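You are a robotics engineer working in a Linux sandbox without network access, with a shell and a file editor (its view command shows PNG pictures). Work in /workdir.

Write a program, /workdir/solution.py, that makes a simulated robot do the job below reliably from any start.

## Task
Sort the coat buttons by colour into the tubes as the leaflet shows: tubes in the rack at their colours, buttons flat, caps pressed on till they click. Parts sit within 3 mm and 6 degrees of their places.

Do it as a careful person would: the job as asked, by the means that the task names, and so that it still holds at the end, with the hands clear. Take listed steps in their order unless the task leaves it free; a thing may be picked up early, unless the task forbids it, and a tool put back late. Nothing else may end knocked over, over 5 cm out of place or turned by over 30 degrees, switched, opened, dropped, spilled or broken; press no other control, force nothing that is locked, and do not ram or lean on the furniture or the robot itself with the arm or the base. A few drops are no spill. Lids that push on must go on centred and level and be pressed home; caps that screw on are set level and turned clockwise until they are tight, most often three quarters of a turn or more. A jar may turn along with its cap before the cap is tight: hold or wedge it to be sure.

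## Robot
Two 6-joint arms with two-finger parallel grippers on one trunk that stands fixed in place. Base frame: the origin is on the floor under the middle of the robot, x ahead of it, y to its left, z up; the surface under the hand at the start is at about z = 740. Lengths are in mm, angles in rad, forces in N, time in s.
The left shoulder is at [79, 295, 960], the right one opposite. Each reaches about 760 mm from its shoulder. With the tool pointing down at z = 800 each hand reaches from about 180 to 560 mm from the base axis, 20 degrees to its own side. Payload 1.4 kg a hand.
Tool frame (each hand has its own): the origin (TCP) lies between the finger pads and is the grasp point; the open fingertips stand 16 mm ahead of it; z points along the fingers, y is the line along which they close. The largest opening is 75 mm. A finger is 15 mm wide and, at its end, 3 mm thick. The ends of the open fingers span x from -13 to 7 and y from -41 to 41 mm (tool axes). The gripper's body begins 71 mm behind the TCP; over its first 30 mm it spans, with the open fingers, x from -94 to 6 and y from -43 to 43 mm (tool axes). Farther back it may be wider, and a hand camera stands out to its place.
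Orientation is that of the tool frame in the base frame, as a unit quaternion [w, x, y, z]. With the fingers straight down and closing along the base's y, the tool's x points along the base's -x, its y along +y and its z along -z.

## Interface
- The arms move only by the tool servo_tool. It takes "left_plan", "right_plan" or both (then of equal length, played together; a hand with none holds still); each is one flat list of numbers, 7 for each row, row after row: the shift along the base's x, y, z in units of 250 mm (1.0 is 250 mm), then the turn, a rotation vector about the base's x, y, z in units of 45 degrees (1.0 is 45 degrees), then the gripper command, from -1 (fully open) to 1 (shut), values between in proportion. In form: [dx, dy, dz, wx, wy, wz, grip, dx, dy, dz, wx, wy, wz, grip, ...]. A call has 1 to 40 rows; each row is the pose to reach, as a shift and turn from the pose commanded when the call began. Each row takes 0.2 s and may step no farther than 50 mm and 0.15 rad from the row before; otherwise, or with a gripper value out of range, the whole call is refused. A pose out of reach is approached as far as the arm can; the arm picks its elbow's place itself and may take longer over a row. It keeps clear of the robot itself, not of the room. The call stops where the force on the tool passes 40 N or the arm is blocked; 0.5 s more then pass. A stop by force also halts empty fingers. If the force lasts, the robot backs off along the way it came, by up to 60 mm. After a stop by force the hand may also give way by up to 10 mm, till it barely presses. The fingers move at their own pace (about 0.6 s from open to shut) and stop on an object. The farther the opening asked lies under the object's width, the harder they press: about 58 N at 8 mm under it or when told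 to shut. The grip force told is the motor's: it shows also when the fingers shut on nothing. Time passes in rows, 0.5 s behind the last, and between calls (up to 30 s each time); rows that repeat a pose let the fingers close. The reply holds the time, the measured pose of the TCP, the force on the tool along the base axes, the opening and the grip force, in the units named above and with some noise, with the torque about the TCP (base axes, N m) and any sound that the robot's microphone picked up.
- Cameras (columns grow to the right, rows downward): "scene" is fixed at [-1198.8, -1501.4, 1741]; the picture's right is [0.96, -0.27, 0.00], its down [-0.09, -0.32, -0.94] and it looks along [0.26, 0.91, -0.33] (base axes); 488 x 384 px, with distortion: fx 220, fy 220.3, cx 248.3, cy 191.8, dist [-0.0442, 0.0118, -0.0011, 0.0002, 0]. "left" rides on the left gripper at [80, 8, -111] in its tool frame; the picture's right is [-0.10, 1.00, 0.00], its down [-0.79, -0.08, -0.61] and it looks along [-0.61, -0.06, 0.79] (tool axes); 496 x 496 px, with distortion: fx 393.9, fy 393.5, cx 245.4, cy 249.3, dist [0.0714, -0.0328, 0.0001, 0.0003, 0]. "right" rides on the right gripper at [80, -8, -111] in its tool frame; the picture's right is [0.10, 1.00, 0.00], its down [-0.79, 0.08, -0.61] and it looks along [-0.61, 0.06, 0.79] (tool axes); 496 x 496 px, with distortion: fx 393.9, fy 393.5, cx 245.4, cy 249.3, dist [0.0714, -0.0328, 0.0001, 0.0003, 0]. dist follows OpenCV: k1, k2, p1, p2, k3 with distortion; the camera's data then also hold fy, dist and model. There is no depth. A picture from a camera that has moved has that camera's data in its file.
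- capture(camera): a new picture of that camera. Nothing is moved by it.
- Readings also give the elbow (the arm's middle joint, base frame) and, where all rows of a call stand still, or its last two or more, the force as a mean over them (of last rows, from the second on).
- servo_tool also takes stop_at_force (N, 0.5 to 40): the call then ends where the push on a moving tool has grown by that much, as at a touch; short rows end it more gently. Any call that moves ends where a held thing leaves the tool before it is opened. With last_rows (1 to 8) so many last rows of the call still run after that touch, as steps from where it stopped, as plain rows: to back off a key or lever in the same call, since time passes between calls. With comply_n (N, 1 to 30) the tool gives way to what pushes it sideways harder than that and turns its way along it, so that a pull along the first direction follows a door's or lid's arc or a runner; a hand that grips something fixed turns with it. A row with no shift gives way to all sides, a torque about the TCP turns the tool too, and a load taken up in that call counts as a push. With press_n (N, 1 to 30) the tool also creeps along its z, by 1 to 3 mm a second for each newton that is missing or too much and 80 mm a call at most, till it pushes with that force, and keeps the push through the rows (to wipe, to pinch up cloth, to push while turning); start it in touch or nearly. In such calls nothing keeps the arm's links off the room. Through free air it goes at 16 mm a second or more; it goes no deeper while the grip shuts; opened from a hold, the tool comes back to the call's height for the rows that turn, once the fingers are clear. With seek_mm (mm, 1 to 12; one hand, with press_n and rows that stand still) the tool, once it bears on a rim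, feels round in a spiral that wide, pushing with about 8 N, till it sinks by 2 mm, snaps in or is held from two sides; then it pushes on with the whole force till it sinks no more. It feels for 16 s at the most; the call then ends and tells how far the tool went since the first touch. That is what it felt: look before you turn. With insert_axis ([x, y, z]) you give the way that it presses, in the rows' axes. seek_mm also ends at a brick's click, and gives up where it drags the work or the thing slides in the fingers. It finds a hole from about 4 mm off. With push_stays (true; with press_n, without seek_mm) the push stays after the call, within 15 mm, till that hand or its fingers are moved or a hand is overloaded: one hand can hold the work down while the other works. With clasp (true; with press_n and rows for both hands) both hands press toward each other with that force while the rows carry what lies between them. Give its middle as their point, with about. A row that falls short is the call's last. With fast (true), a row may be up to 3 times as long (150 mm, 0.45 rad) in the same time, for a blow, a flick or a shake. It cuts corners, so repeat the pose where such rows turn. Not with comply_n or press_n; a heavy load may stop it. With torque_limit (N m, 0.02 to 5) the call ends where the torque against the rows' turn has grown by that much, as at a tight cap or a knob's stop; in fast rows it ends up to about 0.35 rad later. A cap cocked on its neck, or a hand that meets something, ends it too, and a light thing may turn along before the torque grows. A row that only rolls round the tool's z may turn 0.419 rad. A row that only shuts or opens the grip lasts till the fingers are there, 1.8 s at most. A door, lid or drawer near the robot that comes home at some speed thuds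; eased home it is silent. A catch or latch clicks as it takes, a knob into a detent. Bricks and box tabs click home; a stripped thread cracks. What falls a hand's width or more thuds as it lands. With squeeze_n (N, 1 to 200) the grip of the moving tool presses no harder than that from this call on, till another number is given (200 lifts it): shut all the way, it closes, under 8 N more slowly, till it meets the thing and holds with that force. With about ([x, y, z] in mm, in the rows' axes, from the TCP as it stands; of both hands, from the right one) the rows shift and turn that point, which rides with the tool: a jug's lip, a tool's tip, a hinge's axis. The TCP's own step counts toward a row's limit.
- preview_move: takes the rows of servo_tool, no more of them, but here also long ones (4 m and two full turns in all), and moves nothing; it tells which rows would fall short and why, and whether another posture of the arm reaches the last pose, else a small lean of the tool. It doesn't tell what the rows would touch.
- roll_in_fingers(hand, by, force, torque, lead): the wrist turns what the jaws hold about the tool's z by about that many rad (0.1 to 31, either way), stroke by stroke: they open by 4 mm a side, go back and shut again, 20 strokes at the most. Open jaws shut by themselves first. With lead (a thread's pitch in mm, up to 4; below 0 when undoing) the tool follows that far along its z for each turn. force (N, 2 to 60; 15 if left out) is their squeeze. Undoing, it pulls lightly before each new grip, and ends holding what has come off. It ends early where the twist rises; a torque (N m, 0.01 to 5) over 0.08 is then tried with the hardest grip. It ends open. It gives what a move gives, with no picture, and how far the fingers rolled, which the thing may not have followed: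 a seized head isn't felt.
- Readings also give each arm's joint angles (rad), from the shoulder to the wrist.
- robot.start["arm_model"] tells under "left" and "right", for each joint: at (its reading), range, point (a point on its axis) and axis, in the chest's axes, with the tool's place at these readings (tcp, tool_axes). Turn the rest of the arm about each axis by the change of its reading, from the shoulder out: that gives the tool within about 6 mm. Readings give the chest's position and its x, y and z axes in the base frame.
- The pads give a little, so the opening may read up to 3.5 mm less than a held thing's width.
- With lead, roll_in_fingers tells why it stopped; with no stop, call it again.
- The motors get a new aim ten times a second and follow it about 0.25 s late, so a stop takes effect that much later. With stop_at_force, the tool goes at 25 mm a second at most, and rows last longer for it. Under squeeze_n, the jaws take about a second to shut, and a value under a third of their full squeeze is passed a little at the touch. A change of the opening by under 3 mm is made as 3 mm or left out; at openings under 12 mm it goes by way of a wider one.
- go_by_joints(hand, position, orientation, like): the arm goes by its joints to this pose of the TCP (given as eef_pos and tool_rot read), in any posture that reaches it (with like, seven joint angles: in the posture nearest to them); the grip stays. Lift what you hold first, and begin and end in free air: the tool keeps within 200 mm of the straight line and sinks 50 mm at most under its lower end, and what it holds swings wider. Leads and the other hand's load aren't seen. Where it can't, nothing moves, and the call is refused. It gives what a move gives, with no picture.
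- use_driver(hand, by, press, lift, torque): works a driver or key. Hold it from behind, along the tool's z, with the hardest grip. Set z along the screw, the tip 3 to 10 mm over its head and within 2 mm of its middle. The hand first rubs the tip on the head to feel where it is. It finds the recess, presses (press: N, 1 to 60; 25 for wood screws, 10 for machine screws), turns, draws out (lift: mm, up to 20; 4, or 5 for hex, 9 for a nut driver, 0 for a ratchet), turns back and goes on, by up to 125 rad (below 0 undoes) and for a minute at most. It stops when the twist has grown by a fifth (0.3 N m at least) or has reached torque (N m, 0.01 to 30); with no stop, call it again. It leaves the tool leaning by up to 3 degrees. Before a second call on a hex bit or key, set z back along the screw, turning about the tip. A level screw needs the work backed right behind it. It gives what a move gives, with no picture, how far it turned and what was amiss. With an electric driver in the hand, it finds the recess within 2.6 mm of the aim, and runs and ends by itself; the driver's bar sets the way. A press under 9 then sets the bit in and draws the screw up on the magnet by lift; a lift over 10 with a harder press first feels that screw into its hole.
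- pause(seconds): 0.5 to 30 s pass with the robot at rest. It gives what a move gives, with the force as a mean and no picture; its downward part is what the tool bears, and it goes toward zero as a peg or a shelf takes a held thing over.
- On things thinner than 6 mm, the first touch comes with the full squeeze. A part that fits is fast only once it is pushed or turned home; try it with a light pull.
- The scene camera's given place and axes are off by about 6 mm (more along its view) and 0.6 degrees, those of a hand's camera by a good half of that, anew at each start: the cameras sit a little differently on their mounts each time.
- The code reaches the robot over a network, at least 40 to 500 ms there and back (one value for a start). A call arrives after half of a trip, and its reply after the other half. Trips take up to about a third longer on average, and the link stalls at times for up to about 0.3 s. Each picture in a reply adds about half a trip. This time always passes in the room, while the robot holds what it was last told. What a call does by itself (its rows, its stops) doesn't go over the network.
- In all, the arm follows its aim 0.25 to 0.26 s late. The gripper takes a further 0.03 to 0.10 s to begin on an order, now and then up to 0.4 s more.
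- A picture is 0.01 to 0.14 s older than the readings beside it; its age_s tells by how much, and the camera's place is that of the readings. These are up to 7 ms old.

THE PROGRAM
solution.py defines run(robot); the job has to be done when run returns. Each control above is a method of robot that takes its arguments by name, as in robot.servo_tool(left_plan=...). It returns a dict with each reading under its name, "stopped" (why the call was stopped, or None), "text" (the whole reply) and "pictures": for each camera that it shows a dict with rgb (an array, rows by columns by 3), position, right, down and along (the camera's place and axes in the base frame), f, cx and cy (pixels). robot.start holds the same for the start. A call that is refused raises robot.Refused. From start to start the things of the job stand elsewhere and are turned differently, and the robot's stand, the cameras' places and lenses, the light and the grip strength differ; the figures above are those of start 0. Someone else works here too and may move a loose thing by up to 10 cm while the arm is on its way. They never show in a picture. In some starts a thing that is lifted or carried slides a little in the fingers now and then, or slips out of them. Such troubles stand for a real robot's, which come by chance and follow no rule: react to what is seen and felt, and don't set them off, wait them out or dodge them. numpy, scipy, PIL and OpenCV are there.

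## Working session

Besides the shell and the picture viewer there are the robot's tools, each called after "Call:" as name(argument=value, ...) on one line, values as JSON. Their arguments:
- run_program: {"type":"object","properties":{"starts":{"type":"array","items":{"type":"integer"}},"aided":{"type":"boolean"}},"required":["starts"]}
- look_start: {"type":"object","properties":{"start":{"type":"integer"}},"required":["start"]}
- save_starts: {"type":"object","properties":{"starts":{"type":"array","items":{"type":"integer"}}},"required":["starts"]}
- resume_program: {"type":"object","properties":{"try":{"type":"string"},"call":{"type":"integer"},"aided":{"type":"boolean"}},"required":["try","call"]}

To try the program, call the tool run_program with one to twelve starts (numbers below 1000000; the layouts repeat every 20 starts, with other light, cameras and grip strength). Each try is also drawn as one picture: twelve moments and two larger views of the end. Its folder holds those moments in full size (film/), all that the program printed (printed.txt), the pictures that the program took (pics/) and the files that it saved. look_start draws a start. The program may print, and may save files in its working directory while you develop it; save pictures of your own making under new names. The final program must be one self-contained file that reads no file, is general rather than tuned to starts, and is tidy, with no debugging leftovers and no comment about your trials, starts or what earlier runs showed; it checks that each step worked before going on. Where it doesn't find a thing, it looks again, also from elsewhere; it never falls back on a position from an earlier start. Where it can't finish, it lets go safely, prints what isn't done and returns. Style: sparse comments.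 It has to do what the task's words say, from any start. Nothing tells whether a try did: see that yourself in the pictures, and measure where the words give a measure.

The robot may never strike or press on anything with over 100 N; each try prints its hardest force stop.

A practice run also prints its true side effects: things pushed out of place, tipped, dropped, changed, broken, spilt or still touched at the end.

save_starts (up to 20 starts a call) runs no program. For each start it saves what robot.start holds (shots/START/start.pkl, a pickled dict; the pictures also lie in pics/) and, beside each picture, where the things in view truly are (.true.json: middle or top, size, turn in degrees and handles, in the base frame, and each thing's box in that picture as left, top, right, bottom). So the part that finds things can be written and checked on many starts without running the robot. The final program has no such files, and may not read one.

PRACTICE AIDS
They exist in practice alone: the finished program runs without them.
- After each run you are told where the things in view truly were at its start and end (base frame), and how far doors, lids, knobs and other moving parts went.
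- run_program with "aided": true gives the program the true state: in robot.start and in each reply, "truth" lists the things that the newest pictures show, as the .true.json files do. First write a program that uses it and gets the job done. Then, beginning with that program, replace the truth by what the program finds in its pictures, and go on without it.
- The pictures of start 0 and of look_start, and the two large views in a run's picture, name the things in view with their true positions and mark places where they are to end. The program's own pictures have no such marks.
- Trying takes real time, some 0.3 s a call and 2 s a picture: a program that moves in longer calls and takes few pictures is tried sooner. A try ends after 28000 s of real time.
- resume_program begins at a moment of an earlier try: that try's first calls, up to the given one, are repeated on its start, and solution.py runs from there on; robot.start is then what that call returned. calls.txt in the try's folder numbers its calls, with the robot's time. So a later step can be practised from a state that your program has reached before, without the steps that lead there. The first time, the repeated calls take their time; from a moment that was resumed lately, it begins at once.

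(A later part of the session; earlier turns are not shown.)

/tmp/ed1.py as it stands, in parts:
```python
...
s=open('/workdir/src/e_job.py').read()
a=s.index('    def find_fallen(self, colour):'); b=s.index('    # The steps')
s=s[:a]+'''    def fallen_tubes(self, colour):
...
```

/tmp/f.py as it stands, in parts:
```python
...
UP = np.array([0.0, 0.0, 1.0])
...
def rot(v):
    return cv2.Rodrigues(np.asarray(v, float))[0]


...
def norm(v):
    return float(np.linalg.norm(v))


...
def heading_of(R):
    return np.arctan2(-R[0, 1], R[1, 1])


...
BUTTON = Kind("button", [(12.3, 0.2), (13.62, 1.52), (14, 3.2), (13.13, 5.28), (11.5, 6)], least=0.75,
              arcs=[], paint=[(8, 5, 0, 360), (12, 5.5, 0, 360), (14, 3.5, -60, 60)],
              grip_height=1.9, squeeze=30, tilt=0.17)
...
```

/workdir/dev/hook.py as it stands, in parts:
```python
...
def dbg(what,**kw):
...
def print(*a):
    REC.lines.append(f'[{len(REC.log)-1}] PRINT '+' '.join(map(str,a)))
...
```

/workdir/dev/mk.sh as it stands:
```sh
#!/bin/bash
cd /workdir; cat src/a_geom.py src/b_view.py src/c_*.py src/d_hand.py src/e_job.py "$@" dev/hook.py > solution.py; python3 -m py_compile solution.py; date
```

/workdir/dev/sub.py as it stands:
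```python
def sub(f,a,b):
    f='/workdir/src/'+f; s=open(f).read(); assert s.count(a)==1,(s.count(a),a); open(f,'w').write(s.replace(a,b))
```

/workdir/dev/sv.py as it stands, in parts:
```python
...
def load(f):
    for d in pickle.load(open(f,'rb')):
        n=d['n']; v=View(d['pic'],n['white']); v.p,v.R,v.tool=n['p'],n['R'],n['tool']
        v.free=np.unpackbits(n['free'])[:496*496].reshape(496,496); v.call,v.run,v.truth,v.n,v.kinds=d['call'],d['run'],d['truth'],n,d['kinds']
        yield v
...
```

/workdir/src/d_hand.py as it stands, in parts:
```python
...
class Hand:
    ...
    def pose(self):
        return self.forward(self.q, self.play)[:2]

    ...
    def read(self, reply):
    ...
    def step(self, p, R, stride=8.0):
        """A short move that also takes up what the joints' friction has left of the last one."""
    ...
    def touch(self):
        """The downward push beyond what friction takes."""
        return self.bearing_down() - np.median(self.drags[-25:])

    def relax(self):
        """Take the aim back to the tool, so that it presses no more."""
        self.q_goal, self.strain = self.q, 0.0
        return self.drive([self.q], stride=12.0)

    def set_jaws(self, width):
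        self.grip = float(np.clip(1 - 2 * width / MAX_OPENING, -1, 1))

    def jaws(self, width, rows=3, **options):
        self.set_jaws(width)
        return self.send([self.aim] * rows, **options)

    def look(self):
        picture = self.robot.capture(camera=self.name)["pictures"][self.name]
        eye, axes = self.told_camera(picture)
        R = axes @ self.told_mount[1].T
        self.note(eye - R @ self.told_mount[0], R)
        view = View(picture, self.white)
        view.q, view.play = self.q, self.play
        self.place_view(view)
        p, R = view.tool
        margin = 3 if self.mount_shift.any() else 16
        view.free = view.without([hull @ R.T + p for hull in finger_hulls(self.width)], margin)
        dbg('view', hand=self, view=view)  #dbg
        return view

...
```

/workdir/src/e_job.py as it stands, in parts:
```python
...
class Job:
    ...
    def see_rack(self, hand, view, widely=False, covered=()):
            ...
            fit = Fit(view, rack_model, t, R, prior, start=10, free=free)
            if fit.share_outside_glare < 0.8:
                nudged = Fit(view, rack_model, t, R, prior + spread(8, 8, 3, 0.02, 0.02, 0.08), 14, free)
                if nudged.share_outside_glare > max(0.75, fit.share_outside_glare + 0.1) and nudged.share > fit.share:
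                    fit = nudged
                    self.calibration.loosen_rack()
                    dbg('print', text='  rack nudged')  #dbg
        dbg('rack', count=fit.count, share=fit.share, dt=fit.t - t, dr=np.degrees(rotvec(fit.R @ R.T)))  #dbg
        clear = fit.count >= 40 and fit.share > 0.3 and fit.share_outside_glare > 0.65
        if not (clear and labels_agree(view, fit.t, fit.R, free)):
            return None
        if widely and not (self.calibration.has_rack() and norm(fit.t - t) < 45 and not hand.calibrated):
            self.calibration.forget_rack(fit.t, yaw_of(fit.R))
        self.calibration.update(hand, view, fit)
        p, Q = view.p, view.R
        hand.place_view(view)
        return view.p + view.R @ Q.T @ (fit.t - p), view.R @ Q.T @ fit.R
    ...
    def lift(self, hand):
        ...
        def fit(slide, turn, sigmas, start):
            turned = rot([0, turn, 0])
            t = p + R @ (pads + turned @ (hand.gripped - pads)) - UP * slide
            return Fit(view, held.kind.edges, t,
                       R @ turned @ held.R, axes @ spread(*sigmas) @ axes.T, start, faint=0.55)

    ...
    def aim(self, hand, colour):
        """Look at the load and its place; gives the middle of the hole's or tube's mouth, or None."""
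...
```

```bash
cd /workdir && cat > dev/flips.py <<'E'
import glob,re,sys,numpy as np
np.set_printoptions(suppress=True,precision=1,linewidth=200)
def drops(pat):
    D=[]
    for f in sorted(glob.glob(f'/workdir/runs/{pat}_start*/dbg.txt')):
        st=None; prev={}
        for l in open(f):
            vec=lambda:np.array([float(x) for x in re.findall(r'\[([-\d. e]+)\]',l)[1].split()])
            m=re.search(r'pick (\w+) (\w+) (\w+) pitch (-?\d+)',l)
            if m: st=dict(run=f.split('/')[-2],colour=m[1],pitch=int(m[4]),aim=None,notin=0,odd=False,lies=None,N=0,held=None) if m[2]=='button' else None
            if not st: continue
            if 'aim off' in l: st['aim']=vec(); st['call']=int(l[1:l.index(']')])
            if '  held [' in l: st['held']=vec()
            if 'NOT IN' in l: st['notin']+=1
            if 'SLIP' in l or 'PRINT' in l: st['odd']=True
            m=re.search(r'lies x (\S+) z (\S+) clearance (\S+)',l)
            if m: st['lies']=np.array([float(x) for x in m.groups()])
            m=re.search(r'sink .* N (\S+)',l)
            if m: st['N']=float(m[1])
            m=re.search(r'count (\d)',l)
            if m: st['k']=int(m[1])
            if 'TRUTH' in l and 'k' in st and st['aim'] is not None:
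                B=[(int(z),int(t)) for z,t in re.findall(r'button -?\d+ -?\d+ (\d+) t(\d+)',l)]; want=753+6*st['k']
                mine=[t for z,t in B if z>want-2]; st['tilt']=max(mine) if mine else -1; D.append(st); st=None
    return D
if __name__=='__main__':
    D=[d for d in drops(sys.argv[1]) if not d['odd']]
    print(len(D))
    for d in D:
        if d['tilt']>3: print(d['run'],d['call'],'k',d['k'],'pitch',d['pitch'],'aim',d['aim'],'held',d['held'],'lies',d['lies'],'N',d['N'],'notin',d['notin'],'tilt',d['tilt'])
    A=np.array([np.r_[d['aim'],np.hypot(*d['aim'][:2]),d['pitch'],d['k'],d['tilt']>3] for d in D])
    for name,col,edges in (('x',0,[-3,-1.2,-.8,-.4,0,.4,.8,1.2,3]),('y',1,[-3,-1.2,-.8,-.4,0,.4,.8,1.2,3]),('z',2,[-9,-4,-3,-2.5,-2,-1.5,-1,0,3]),('r',3,[0,.4,.7,1,1.3,1.6,3]),('pitch',4,[-20,0,5,10,15,20,25,30,60]),('k',5,[0.5,1.5,2.5,3.5])):
        print(name,' '.join(f'[{a},{b}) {int(A[s,-1].sum())}/{s.sum()}' for a,b in zip(edges,edges[1:]) for s in [(A[:,col]>=a)&(A[:,col]<b)]))
E
python3 dev/flips.py '0[2-5]?' ; ls dev/*.png | head -50
```

```text
752
024_start9 558 k 2 pitch 7 aim [-7.3 -0.6  0.4] held [ 0. -0. -0.] lies None N -1.1 notin 0 tilt 180
025_start21 603 k 1 pitch 0 aim [-1.5 -0.3 -0.5] held [ 0.1  0.  -0. ] lies None N 1.1 notin 0 tilt 180
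025_start32 687 k 2 pitch 11 aim [-1.   0.4 -0.9] held [-0.2  0.1  0.1] lies None N 2.0 notin 0 tilt 180
025_start33 579 k 1 pitch 7 aim [-1.3 -1.1 -1.4] held [-0.1  0.3  0. ] lies None N 0.6 notin 0 tilt 82
025_start33 623 k 2 pitch 7 aim [-0.1 -1.3 -1.1] held [ 0.   0.1 -0. ] lies None N 2.8 notin 0 tilt 107
025_start33 680 k 3 pitch 7 aim [ 0.8  0.1 -3.7] held [-0.1  0.   0. ] lies None N 2.4 notin 0 tilt 107
026_start27 725 k 1 pitch 0 aim [-0.6  0.8 -3.3] held [ 0.1 -0.1 -0. ] lies None N 4.7 notin 0 tilt 104
026_start27 784 k 2 pitch 0 aim [ 0.5  0.1 -2. ] held [-0. -0. -0.] lies None N 5.3 notin 0 tilt 102
026_start29 280 k 1 pitch 14 aim [0.4 0.3 0.3] held [-0.5 -0.  -0.1] lies None N 3.4 notin 0 tilt 180
027_start30 415 k 2 pitch 7 aim [-0.1  0.2 -0.6] held [0.3 0.  0. ] lies None N 4.8 notin 2 tilt 180
028_start34 900 k 2 pitch 16 aim [-1.   0.3 -1. ] held [1.1 0.  0. ] lies None N 4.1 notin 1 tilt 180
028_start38 1091 k 1 pitch 25 aim [ 0.9 -0.5 -0.4] held [ 2.1 -0.1  0. ] lies None N 3.5 notin 1 tilt 180
034_start57 586 k 3 pitch 28 aim [ 1.  -0.4 -1.2] held [-0.  -0.2 -0. ] lies [-1.1 -0.4  2.3] N 2.9 notin 0 tilt 180
034_start58 956 k 1 pitch 18 aim [ 0.9  0.1 -0.9] held [-0.3  0.3  0. ] lies [-5.3 -0.2  1.4] N 3.6 notin 0 tilt 75
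043_start126 1455 k 3 pitch 5 aim [ 0.2 -0.5 -1.5] held [-0.   0.3 -0. ] lies [-4.7 -1.6  1.2] N 4.6 notin 0 tilt 180
045_start126 117 k 3 pitch 2 aim [-0.9 -0.5 -1.7] held [-0.9  0.3 -0. ] lies [-3.6 -1.2  1.8] N 4.9 notin 0 tilt 180
057_start526 306 k 1 pitch 0 aim [-1.6 -0.4 -1.9] held [-0.1 -0.1  0. ] lies [-2.9 -1.5  1.7] N 4.7 notin 0 tilt 180
x [-3,-1.2) 3/68 [-1.2,-0.8) 3/76 [-0.8,-0.4) 1/102 [-0.4,0) 2/137 [0,0.4) 1/129 [0.4,0.8) 2/107 [0.8,1.2) 4/70 [1.2,3) 0/55
y [-3,-1.2) 1/14 [-1.2,-0.8) 1/40 [-0.8,-0.4) 4/119 [-0.4,0) 3/220 [0,0.4) 6/191 [0.4,0.8) 1/101 [0.8,1.2) 1/39 [1.2,3) 0/27
z [-9,-4) 0/7 [-4,-3) 2/22 [-3,-2.5) 0/48 [-2.5,-2) 0/111 [-2,-1.5) 3/142 [-1.5,-1) 4/159 [-1,0) 6/197 [0,3) 2/66
r [0,0.4) 1/95 [0.4,0.7) 3/186 [0.7,1) 2/157 [1,1.3) 6/136 [1.3,1.6) 2/102 [1.6,3) 2/66
pitch [-20,0) 0/1 [0,5) 5/267 [5,10) 6/143 [10,15) 2/84 [15,20) 2/95 [20,25) 0/90 [25,30) 2/61 [30,60) 0/11
k [0.5,1.5) 7/280 [1.5,2.5) 6/270 [2.5,3.5) 4/202
dev/m0.png
dev/m1.png
dev/m2.png
dev/p0.png
```

```bash
cd /workdir && python3 - <<'E'
import cv2,numpy as np
ims=[cv2.resize(cv2.imread(f'runs/055_start521/pics/{n}_right.png')[::-1,::-1],(800,800),interpolation=cv2.INTER_CUBIC) for n in ('064','1243')]
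cv2.imwrite('dev/m0.png',np.hstack(ims))
E
ls -t /workdir /workdir/dev | grep -i leaf
```

```text
(no output)
```

View /workdir/dev/m0.png

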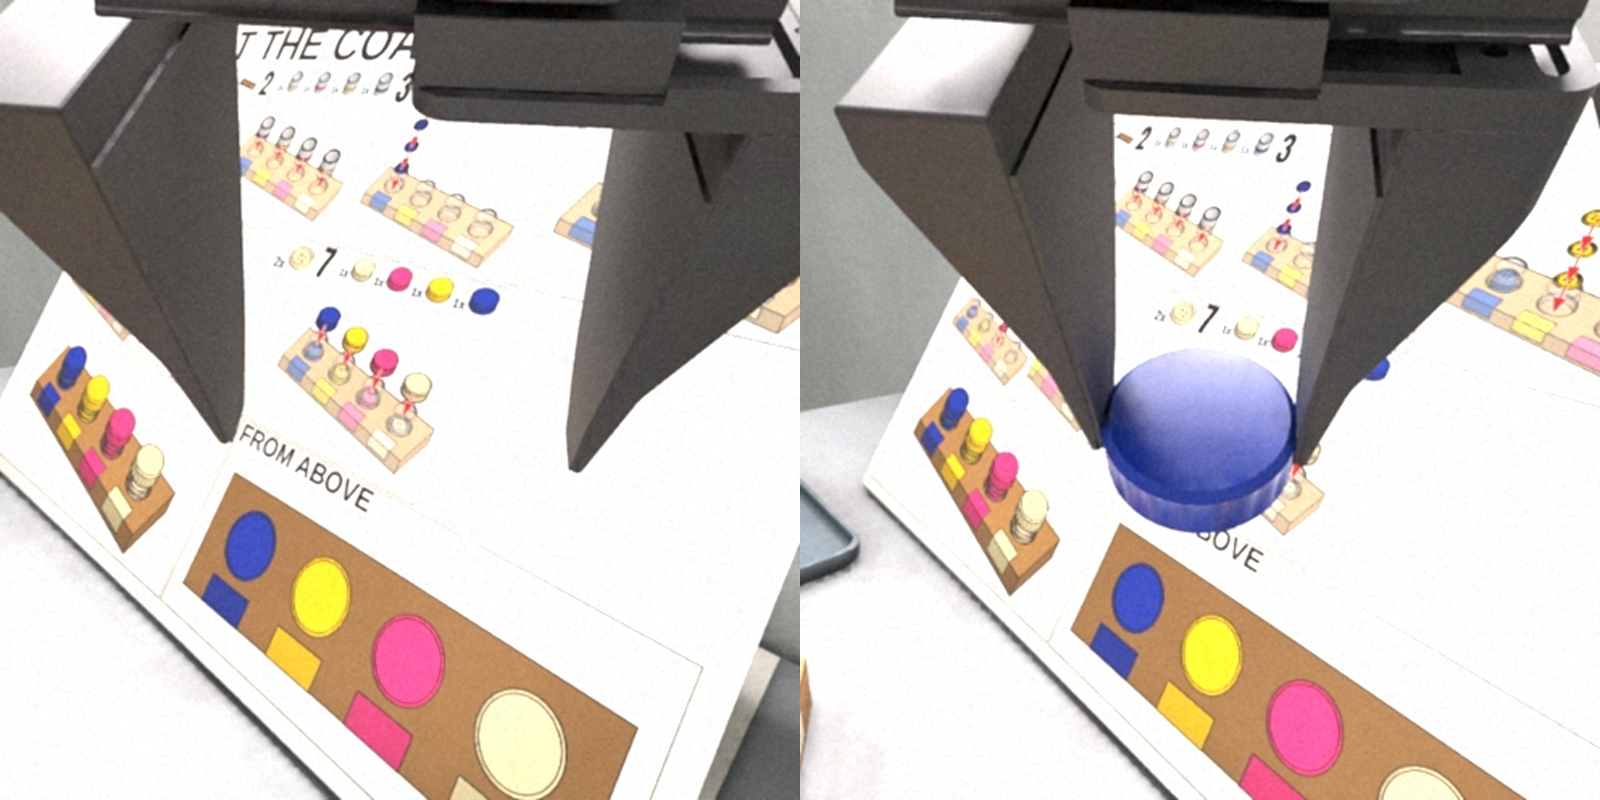

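```bash
cd /workdir && cat > dev/flips2.py <<'E'
import pickle,gc,os,sys
sys.argv=['x']; sys.path.insert(0,'dev')
from flips import *
from scipy.spatial.transform import Rotation as Ro
D=[d for d in drops('0[2-5]?') if not d['odd'] and os.path.exists(f"runs/{d['run']}/log.pkl") and not d['run'].startswith('050')]
out=[]
for run in sorted({d['run'] for d in D}):
    log,notes=pickle.load(open(f'runs/{run}/log.pkl','rb'))
    for d in D:
        if d['run']!=run: continue
        c=d['call']; i=c+1
        while log[i][0]!='servo_tool': i+=1
        j=c
        while log[j][0]!='servo_tool': j-=1
        h='left' if 'left_plan' in log[i][1] else 'right'; a,b=log[j][2],log[i][2]
        w,x,y,z=a[h+'_tool_rot']; R=Ro.from_quat([x,y,z,w]); w,x,y,z=b[h+'_tool_rot']; R1=Ro.from_quat([x,y,z,w])
        hd=np.arctan2(-R.as_matrix()[0,1],R.as_matrix()[1,1]); Z=Ro.from_rotvec([0,0,-hd])
        d['move']=Z.apply(np.array(b[h+'_eef_pos'])-a[h+'_eef_pos']); d['w']=a[h+'_width']; d['gf']=a[h+'_gripper_force']; d['F']=Z.apply(a[h+'_contact_force'])
        pre=log[j-1][2]; d['Fpre']=Z.apply(pre[h+'_contact_force']) if h+'_contact_force' in pre else None
        out.append(d)
    del log,notes; gc.collect()
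pickle.dump(out,open('dev/drops.pkl','wb'))
for d in out:
    if d['tilt']>3: print(d['run'],d['k'],'aim',d['aim'],'move',d['move'],'w',d['w'],d['gf'],'F',d['F'],d['Fpre'],d['tilt'])
M=np.array([np.r_[d['move'],d['w'],d['gf'],d['F']] for d in out if d['tilt']<=3]); print(len(M)); print(np.percentile(M,[5,25,50,75,95],axis=0))
L=np.array([np.r_[d['lies'][2],d['aim'][2],d['pitch']] for d in out if d['lies'] is not None]); print(np.percentile(L,[5,25,50,75,95],axis=0),np.corrcoef(L.T))
E
python3 dev/flips2.py
```

```text
024_start9 2 aim [-7.3 -0.6  0.4] move [-0.1 -0.3 -0.1] w 26.9 28.9 F [4.8 0.1 0.4] [ 3.2 -0.6  0. ] 180
025_start21 1 aim [-1.5 -0.3 -0.5] move [-0.   0.4  0. ] w 26.7 26.4 F [-3.2  1.5  1.2] None 180
025_start32 2 aim [-1.   0.4 -0.9] move [-0.  -0.1  0.2] w 26.4 25.8 F [-5.3 -0.4  1.4] [ 0.3 -0.2  0.8] 180
025_start33 1 aim [-1.3 -1.1 -1.4] move [ 0.2  0.1 -0.2] w 26.6 26.1 F [ 0.4 -1.2 -0.8] [ 0.7 -0.6  0.5] 82
025_start33 2 aim [-0.1 -1.3 -1.1] move [ 0.8  0.1 -0.2] w 26.6 26.7 F [-1.8 -0.9  4.4] [-0.6 -0.6  0.2] 107
025_start33 3 aim [ 0.8  0.1 -3.7] move [-1.3  0.2 -3.5] w 26.6 26.1 F [1.8 0.8 2.8] [1.5 0.3 0.8] 107
026_start27 1 aim [-0.6  0.8 -3.3] move [0.6 0.2 0.1] w 26.7 26.7 F [-1.4  0.8  3.4] [-2.6  0.4  2.9] 104
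026_start27 2 aim [ 0.5  0.1 -2. ] move [0.  0.4 1.2] w 26.7 26.7 F [ 0.1 -0.6  4.7] [-1.   0.3  3.9] 102
026_start29 1 aim [0.4 0.3 0.3] move [-0.2 -0.2 -1.3] w 26.2 27.4 F [0.9 0.4 5. ] [1.6 0.3 4.4] 180
027_start30 2 aim [-0.1  0.2 -0.6] move [-1.9 -0.3 -7.4] w 26.7 26.7 F [-0.7 -0.2  5.2] [3.3 0.7 5.2] 180
028_start34 2 aim [-1.   0.3 -1. ] move [ 0.1 -0.3 -0.1] w 26.7 28.6 F [-0.3  0.4  2.2] [-5.  -0.4  5.8] 180
028_start38 1 aim [ 0.9 -0.5 -0.4] move [ 0.3 -0.1 -0.1] w 26.5 27.7 F [-3.  -0.1  0.7] [-6.4  0.3  5.3] 180
034_start57 3 aim [ 1.  -0.4 -1.2] move [ 0.1 -0.   0. ] w 26.6 30.3 F [0.2 0.1 0.7] [1.2 0.2 3.5] 180
034_start58 1 aim [ 0.9  0.1 -0.9] move [ 0.2 -0.3  0.5] w 26.9 27.4 F [-1.9  0.   0.5] [-0.5 -0.1  4.2] 75
043_start126 3 aim [ 0.2 -0.5 -1.5] move [0.  0.3 0.1] w 26.8 31.1 F [-1.4  0.1  0.1] [-3.1  0.2  2.9] 180
045_start126 3 aim [-0.9 -0.5 -1.7] move [ 0.2 -0.4  0.2] w 26.4 30.1 F [-1.9  0.7  0.5] [ 1.1 -0.5  5.6] 180
057_start526 1 aim [-1.6 -0.4 -1.9] move [-0.1 -0.1  0. ] w 26.5 31.2 F [-0.4  0.4  0.2] [0.6 0.1 5.5] 180
731
[[-1.1 -0.7 -3.4 26.2 25.9 -5.8 -1.  -0.2]
 [-0.2 -0.2 -0.3 26.5 26.6 -2.2 -0.4  0.7]
 [ 0.   0.   0.  26.6 27.1 -0.  -0.   1.5]
 [ 0.2  0.2  0.2 26.7 28.6  2.1  0.3  2.5]
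 [ 0.8  0.8  0.9 26.9 30.9  5.8  0.9  4.7]]
[[ 1.1 -2.7  0. ]
 [ 1.5 -2.1  0. ]
 [ 1.9 -1.6 10. ]
 [ 2.3 -1.1 21. ]
 [ 2.9 -0.5 28. ]] [[ 1.  -0.8 -0.2]
 [-0.8  1.   0.5]
 [-0.2  0.5  1. ]]
```

```bash
cd /workdir && pip list 2>/dev/null | wc -l; pip list 2>/dev/null | grep -i -E "muj|bullet|numba|torch"; which gcc cc g++; cat > dev/slips.py <<'E'
import glob,re,sys,numpy as np
np.set_printoptions(suppress=True,precision=1,linewidth=200)
R=[];G=[]
for f in sorted(glob.glob(f'/workdir/runs/{sys.argv[1]}_start*/dbg.txt')):
    if '/050_' in f or '/052_' in f: continue
    st=None
    for l in open(f):
        m=re.search(r'pick (\w+) (\w+) (\w+) pitch (-?\d+)',l)
        if m:
            st=dict(run=f.split('/')[-2],pitch=int(m[4]),lies=None,slip='',phase='carry',grips=0) if m[2]=='button' else None
            if st: R.append(st)
        if not st: continue
        m=re.search(r'lies x (\S+) z (\S+) clearance (\S+)',l)
        if m: st['lies']=np.array([float(x) for x in m.groups()]); st['grips']+=1
        m=re.search(r'grip miss \[(.*?)\] width (\S+)',l)
        if m: st['gm']=np.array([float(x) for x in m[1].split()]+[float(m[2])])
        if 'aim off' in l: st['phase']='mouth'
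        if 'get hold' in l: st['slip']='nohold'; st['call']=l[:6]; st=None
        elif 'SLIP' in l or 'on its edge' in l: st['slip']=st['phase']; st['call']=l[:6]; st=None
print(len(R),np.bincount([r['grips'] for r in R]))
for r in R:
    if r['slip']: print(r['run'],r['call'],r['slip'],'pitch',r['pitch'],'lies',r['lies'],'grips',r['grips'],r.get('gm'))
A=np.array([np.r_[r['lies'],r['slip'] in('carry','mouth'),r['pitch']] for r in R if r['lies'] is not None and r['slip']!='nohold'])
for name,col,edges in (('z',1,[-9,-2,-1.5,-1,-.5,0,2]),('clr',2,[-1,1.3,1.7,2.1,2.5,2.9,5])):
    print(name,' '.join(f'[{a},{b}) {int(A[s,3].sum())}/{s.sum()}' for a,b in zip(edges,edges[1:]) for s in [(A[:,col]>=a)&(A[:,col]<b)]))
for a,b in ((0,5),(5,15),(15,25),(25,60)):
    s=(A[:,4]>=a)&(A[:,4]<b); print(a,b,s.sum(),A[s,:3].mean(0),A[s,:3].std(0))
E
python3 dev/slips.py '0[345]?'
```

```text
0
425 [ 35 338  38  13   1]
033_start33 [701]  carry pitch 21 lies [-0.5 -0.4  2.6] grips 1 [ 0.4 -0.3  0.7 26.6]
033_start33 [758]  nohold pitch 21 lies None grips 0 [ 1.8 -0.3  0.4  0. ]
033_start38 [1126] nohold pitch 25 lies None grips 0 [ 0.2 -0.1  2.8 11. ]
033_start45 [697]  mouth pitch 23 lies [-3.7  0.1  1.9] grips 1 [-1.9  0.2 -0.1 26.6]
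034_start46 [669]  nohold pitch 21 lies None grips 0 [3.2 0.5 4.2 0. ]
034_start50 [758]  nohold pitch 23 lies None grips 0 [ 4.6 -0.6  4.4  7.7]
034_start57 [461]  nohold pitch 28 lies None grips 0 [ 0.4 -0.6  3.2  0. ]
034_start57 [491]  carry pitch 28 lies [-3.3 -0.8  0.9] grips 1 [-1.5  0.8 -1.  25.9]
034_start57 [536]  nohold pitch 28 lies [-2.4  0.5  2.5] grips 2 [ 1.4 -0.2  2.6  0. ]
034_start57 [997]  nohold pitch 5 lies None grips 0 [0.6 0.2 0.5 0. ]
042_start42 [675]  nohold pitch 16 lies None grips 0 [3.2 0.7 5.9 0. ]
043_start100 [822]  mouth pitch 23 lies [-0.2 -0.8  2.4] grips 1 [ 0.   0.4  0.5 26.4]
043_start126 [631]  nohold pitch 21 lies None grips 0 [ 2.3 -0.2  2.9 14. ]
043_start126 [809]  mouth pitch 21 lies [-1.  -0.8  2.1] grips 1 [ 0.   0.1  0.3 26.4]
043_start152 [446]  nohold pitch 34 lies None grips 0 [ 2.5 -0.6  3.2  0. ]
057_start521 [318]  nohold pitch 0 lies None grips 0 [2.2 0.4 4.6 0.1]
057_start526 [549]  mouth pitch 9 lies [-1.8 -0.1  2.8] grips 1 [ 1.2 -0.3  0.9 26.5]
057_start526 [626]  nohold pitch 9 lies None grips 0 [0.8 0.1 4.  0. ]
057_start526 [800]  mouth pitch 21 lies [-1.6 -1.   1.7] grips 1 [-0.5 -0.4 -0.2 26.7]
z [-9,-2) 0/4 [-2,-1.5) 0/37 [-1.5,-1) 0/102 [-1,-0.5) 4/128 [-0.5,0) 2/87 [0,2) 1/31
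clr [-1,1.3) 1/39 [1.3,1.7) 0/83 [1.7,2.1) 2/106 [2.1,2.5) 2/96 [2.5,2.9) 2/41 [2.9,5) 0/24
0 5 131 [-4.3 -1.1  2.1] [1.1 0.6 0.6]
5 15 102 [-3.3 -0.8  1.9] [1.2 0.4 0.5]
15 25 105 [-2.1 -0.8  1.8] [1.2 0.5 0.5]
25 60 51 [-1.7 -0.6  1.9] [1.1 0.5 0.5]which: no gcc in (/usr/local/sbin:/usr/local/bin:/usr/sbin:/usr/bin:/sbin:/bin)
which: no cc in (/usr/local/sbin:/usr/local/bin:/usr/sbin:/usr/bin:/sbin:/bin)
which: no g++ in (/usr/local/sbin:/usr/local/bin:/usr/sbin:/usr/bin:/sbin:/bin)
```

```bash
cd /workdir && cat > dev/sinks.py <<'E'
import glob,re,sys,numpy as np
np.set_printoptions(suppress=True,precision=2,linewidth=200)
R=[]
for f in sorted(glob.glob(f'/workdir/runs/{sys.argv[1]}_start*/dbg.txt')):
    if '/050_' in f or '/052_' in f: continue
    st=None
    for l in open(f):
        m=re.search(r'pick (\w+) (\w+) (\w+) pitch (-?\d+)',l)
        if m: st=dict(pitch=int(m[4]),n=0,sink=None,seen=False,clr=np.nan) if m[2]=='button' else None
        if not st: continue
        m=re.search(r'clearance (\S+)',l)
        if m: st['clr']=float(m[1])
        m=re.search(r'sink .* (\S+) \| xy \[(.*?)\] worst \[(.*?)\] N (\S+)',l)
        if m and st['seen']: st['sink']=[float(x) for x in m[2].split()]+[float(m[1]),float(m[4])]
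        m=re.search(r'aim off \[(.*?)\]',l)
        if m:
            st['seen']=True
            if st['sink']: R.append([st['pitch'],st['n'],*st['sink'],*[float(x) for x in m[1].split()],st['clr']]); st['n']+=1; st['sink']=None
        if 'count' in l: st=None
A=np.array(R); r=np.hypot(A[:,6],A[:,7]); print(len(A),np.bincount(A[:,1].astype(int)))
for a,b in ((0,4),(4,12),(12,20),(20,26),(26,60)):
  for first in (True,False):
    s=(A[:,0]>=a)&(A[:,0]<b)&((A[:,1]==0)==first)
    if s.sum()>3: print(a,b,'first' if first else 'later',s.sum(),'sink xyzN',np.median(A[s,2:6],0),A[s,2:4].std(0),'aim',np.median(A[s,6:9],0),A[s,6:9].std(0),'corr',np.round([np.corrcoef(A[s,2],A[s,6])[0,1],np.corrcoef(A[s,3],A[s,7])[0,1]],2),'r<.8 %.2f'%(r[s]<.8).mean(),'deep %.2f'%(A[s,8]<-2.1).mean())
E
python3 dev/sinks.py '0[345]?'; awk -F'[][]' '$2>=362 && $2<=422' runs/057_start526/dbg.txt | cut -c1-150
```

```text
509 [358  92  35  14   6   2   2]
0 4 first 108 sink xyzN [-0.2  -0.15 -2.5   4.5 ] [0.73 0.35] aim [-0.35  0.   -2.05] [0.88 0.5  0.59] corr [0.74 0.48] r<.8 0.50 deep 0.44
0 4 later 12 sink xyzN [ 0.    0.   -2.25  4.65] [1.27 0.32] aim [-0.65  0.05 -1.85] [1.16 0.37 0.44] corr [0.93 0.57] r<.8 0.50 deep 0.17
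4 12 first 91 sink xyzN [-0.1 -0.1 -2.2  3.9] [0.99 0.37] aim [-0.2 -0.1 -1.6] [1.28 0.64 0.61] corr [0.72 0.45] r<.8 0.38 deep 0.15
4 12 later 28 sink xyzN [-0.05 -0.1  -2.25  4.25] [1.06 0.4 ] aim [-0.15  0.15 -1.5 ] [1.18 0.55 0.41] corr [0.83 0.4 ] r<.8 0.36 deep 0.07
12 20 first 62 sink xyzN [ 0.1   0.05 -2.15  3.5 ] [1.17 0.46] aim [ 0.4  -0.2  -1.35] [1.36 0.66 0.61] corr [0.77 0.63] r<.8 0.32 deep 0.18
12 20 later 24 sink xyzN [ 0.1  -0.15 -1.8   3.4 ] [2.09 0.3 ] aim [-0.1  -0.1  -1.25] [2.09 0.26 0.48] corr [0.93 0.16] r<.8 0.42 deep 0.12
20 26 first 72 sink xyzN [ 0.85 -0.1  -1.9   3.2 ] [0.94 0.45] aim [ 0.6 -0.5 -1.1] [1.35 0.67 0.88] corr [0.5  0.49] r<.8 0.28 deep 0.06
20 26 later 56 sink xyzN [ 0.9 -0.1 -1.7  3.5] [1.57 0.42] aim [ 0.75 -0.25 -0.85] [1.72 0.72 0.7 ] corr [0.66 0.71] r<.8 0.25 deep 0.05
26 60 first 25 sink xyzN [ 1.1 -0.2 -1.2  3.1] [0.68 0.47] aim [ 0.4 -0.5 -0.7] [1.35 0.64 0.99] corr [0.66 0.47] r<.8 0.16 deep 0.00
26 60 later 31 sink xyzN [ 1.1  0.  -1.2  3.3] [1.24 0.41] aim [ 0.6  0.  -0.1] [1.55 0.71 1.22] corr [0.47 0.14] r<.8 0.16 deep 0.00
[365]   see blue button blue [-0.7 -1.2  0.0] z 743.6
[375]     sink 5.3 4.4 3.4 2.1 0.2 -2.4 -3.2 -3.3 -3.1 -3.6 | xy [-2.0 -0.6] worst [2.3 0.6] N 5.0
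[375]   floor -3.6
[376]   see blue button blue [ 2.8 -1.1  0.0] z 740.0
[383]   rest [ 0.0 -0.2 -0.5] [-0.0 -0.2 -0.5]
[384]   grip miss [ 1.5 -0.3 -0.8] width 26.7
[385]   lies x -3.3 z -2.1 clearance 1.1
[390]   held [-0.2 -0.1  0.0]
[390]   aim off [-1.4 -1.9 27.2]
[393]   held [-0.2 -0.1  0.0]
[393]   aim off [-2.6 -0.8  7.5]
[416]     sink 7.5 6.6 6.5 3.9 2.4 0.4 1.1 1.5 1.0 0.6 0.3 0.2 3.1 2.8 2.1 1.7 0.7 1.7 0.4 0.3 -1.3 -1.9 -2.3 -2.1 | xy [ 0.4 -0.2] worst [2.1 0.5] N 
[418]   held [-0.2 -0.1  0.0]
[418]   aim off [-0.5  0.7 -1.5]
[422]   count 3 [ 9.8 67.1] attempt 0
[422]   TRUTH tube 294 -52 771 t0; button 294 -53 765 t0; button 294 -52 771 t0; button 294 -53 759 t180
```

```bash
cd /workdir && grep -n "def fit_in" -A 36 src/e_job.py && grep -n "def check" -A 16 src/e_job.py && grep -n "def take" -A 12 src/e_job.py | head -16
```

```text
585:    def fit_in(self, hand, colour, depth, least, within):
586-        """Lower the load into or over its place, until a picture shows it at least so deep and so near the middle."""
587-        mouth = None
588-        # Leaning fingers that come to rest on a tube's rim slide ahead on it.
589-        drift = np.clip(5 * (self.level_pitch(hand) - 0.27), 0, 1.2) * (hand.held.kind is BUTTON)
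590-        for attempt in range(7):
591-            if mouth is None:
592-                mouth, R = self.bring(hand, colour)
593-            ahead = rot(UP * heading_of(R))[:, 0]
594-            self.sink(hand, mouth - drift * ahead - R @ hand.held.t, R, depth, within=0.7, newtons=1.5 + 0.3 * attempt)
595-            hand.relax()
596-            mouth = self.aim(hand, colour)
597-            if mouth is None or abs(self.level_pitch(hand) - pitch_of(R)) > hand.held.kind.tilt:
598-                mouth = None
599-                continue
600-            p = mouth - R @ hand.held.t
601-            miss = hand.miss(p, R)
602-            if -miss[2] > least and norm(miss[:2]) < np.clip(0.9 - 0.55 * miss[2], 0.9, within) + 0.1 * attempt:
603-                return
604-            dbg('print', text='  NOT IN')  #dbg
605-            drift = np.clip(drift + 0.3 * np.clip(miss @ ahead, -2, 2), -1.2, 2)
606-            for _ in range(4):
607-                if hand.miss(p, R)[2] < 3:
608-                    self.step(hand, p + miss * [1, 1, 0] + UP * 5, R)
609-        raise Trouble(f"the {hand.held} does not go into its place")
610-
611-    def let_go(self, hand):
612-        """Open the fingers and draw them up."""
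613-        part, hand.held = hand.held, None
614-        hand.jaws(2 * part.kind.radius + 12)
615-        self.lift(hand)
616-
617-    def set_down(self, hand, spot, R):
618-        """Lower the load on to the table in this attitude and let go; gives where its foot came to be."""
619-        p = spot - R @ hand.held.t
620-        self.travel(hand, p + UP * 35, R)
621-        self.come_down(hand, p + UP * 10, R, within=4.0, height=4.0)
133:    def check(self, hand, stopped):
134-        if hand.held and hand.width < 0.72 * hand.span:
135-            hand.send([hand.aim] * 3)
136-            part, hand.span = hand.held, hand.width
137-            dbg('slip', hand=hand)  #dbg
138-            if part.kind is BUTTON and hand.width > BUTTON.height / 2.5:
139-                part.t = hand.gripped - 16 * part.R[:, 2]
140-                raise Trouble(f"the {part} has turned on its edge in the fingers")
141-            hand.held = None
142-            hand.jaws(2 * part.kind.radius + 12)  # they may have caught it by its rim where it landed
143-            raise Trouble(f"the {part} slipped out of the fingers")
144-        if stopped:
145-            raise Trouble(f"the {hand.name} arm was stopped: {stopped}")
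146-
147-    def go(self, hand, p, R):
148-        self.check(hand, hand.move(p, R))
149-
451:    def take(self, part, colour, hand, heading, pitch):
452-        """Grip a part, if a close look shows it there and of this colour; tells whether it did."""
453-        def pose(height):
454-            return grip_pose(part.t + UP * height, heading, pitch)
455-
456-        kind = part.kind
457-        dbg('print', text=f'pick {part} {hand.name} pitch {np.degrees(pitch):.0f} swing {heading - hand.bearing(part.t):.1f}')  #dbg
458-        hand.set_jaws(2 * kind.radius + 12)
459-        part.sightings = 0  # should the arm be stopped on its way, the part is not tried again unseen
460-        self.travel(hand, *pose(max(50, kind.height + 30)))
461-        part.sightings = 2
462-        part.colour, part.sure = self.see_again(hand, part), True
463-        if part.colour != colour or (kind is FALLEN and abs(np.sin(yaw_of(part.R) - heading)) > 0.25):
--
903:    def take_step(self, step, colour):
904-        self.empty_hands()
```

```bash
cd /workdir && python3 - <<'E'
exec(open('dev/sub.py').read())
sub('e_job.py','''    def fit_in(self, hand, colour, depth, least, within):
''','''    def centre_button(self, hand, colour):
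        """Like aim, but slide a button to the middle of the mouth: one that catches the rim may turn over."""
        for tries_left in (3, 2, 1, 0):
            mouth, (p, R) = self.aim(hand, colour), hand.pose()
            if mouth is None:
                return None
            miss = p + R @ hand.held.t - mouth
            if not (tries_left and -2.4 < miss[2] < 0 and 0.7 < norm(miss[:2]) < 2.2):
                return mouth
            p = p - miss * [1, 1, 0]
            for _ in range(3):
                if norm(hand.miss(p, R)[:2]) > 0.35:
                    self.step(hand, p, R)
                    dbg('print', text=f'    slide {hand.miss(p, R) @ rot(UP * heading_of(R))} touch {hand.touch():.1f}')  #dbg
            hand.relax()

    def fit_in(self, hand, colour, depth, least, within):
''')
sub('e_job.py','''            hand.relax()
            mouth = self.aim(hand, colour)
            if mouth is None or abs''','''            hand.relax()
            mouth = (self.centre_button if hand.held.kind is BUTTON else self.aim)(hand, colour)
            if mouth is None or abs''')
sub('e_job.py','''            hand.jaws(2 * part.kind.radius + 12)  # they may have caught it by its rim where it landed
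''','''            if part.kind is not BUTTON:  # the fingers may have caught it by its rim where it landed
                hand.release(2 * part.kind.radius + 12)
''')
sub('d_hand.py','''    def look(self):
''','''    def release(self, width):
        """Open the fingers so wide, but not where that would hold a tube from within."""
        self.jaws(width)
        if self.width < width - 5:
            self.jaws(self.width - 8)

    def look(self):
''')
sub('e_job.py','''        hand.set_jaws(2 * kind.radius + 12)
        part.sightings = 0''','''        self.lift(hand)
        hand.set_jaws(2 * kind.radius + 12)
        part.sightings = 0''')
sub('e_job.py','''fit.count >= 40 and fit.share > 0.3 and''','''fit.count >= 40 and fit.share > (0.42 if widely else 0.3) and''')
E
python3 dev/final.py /tmp/f.py; dev/mk.sh
```

```text
once: ['__str__']
attrs never read: set()
lines 1857 long []
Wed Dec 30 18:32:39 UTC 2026
```

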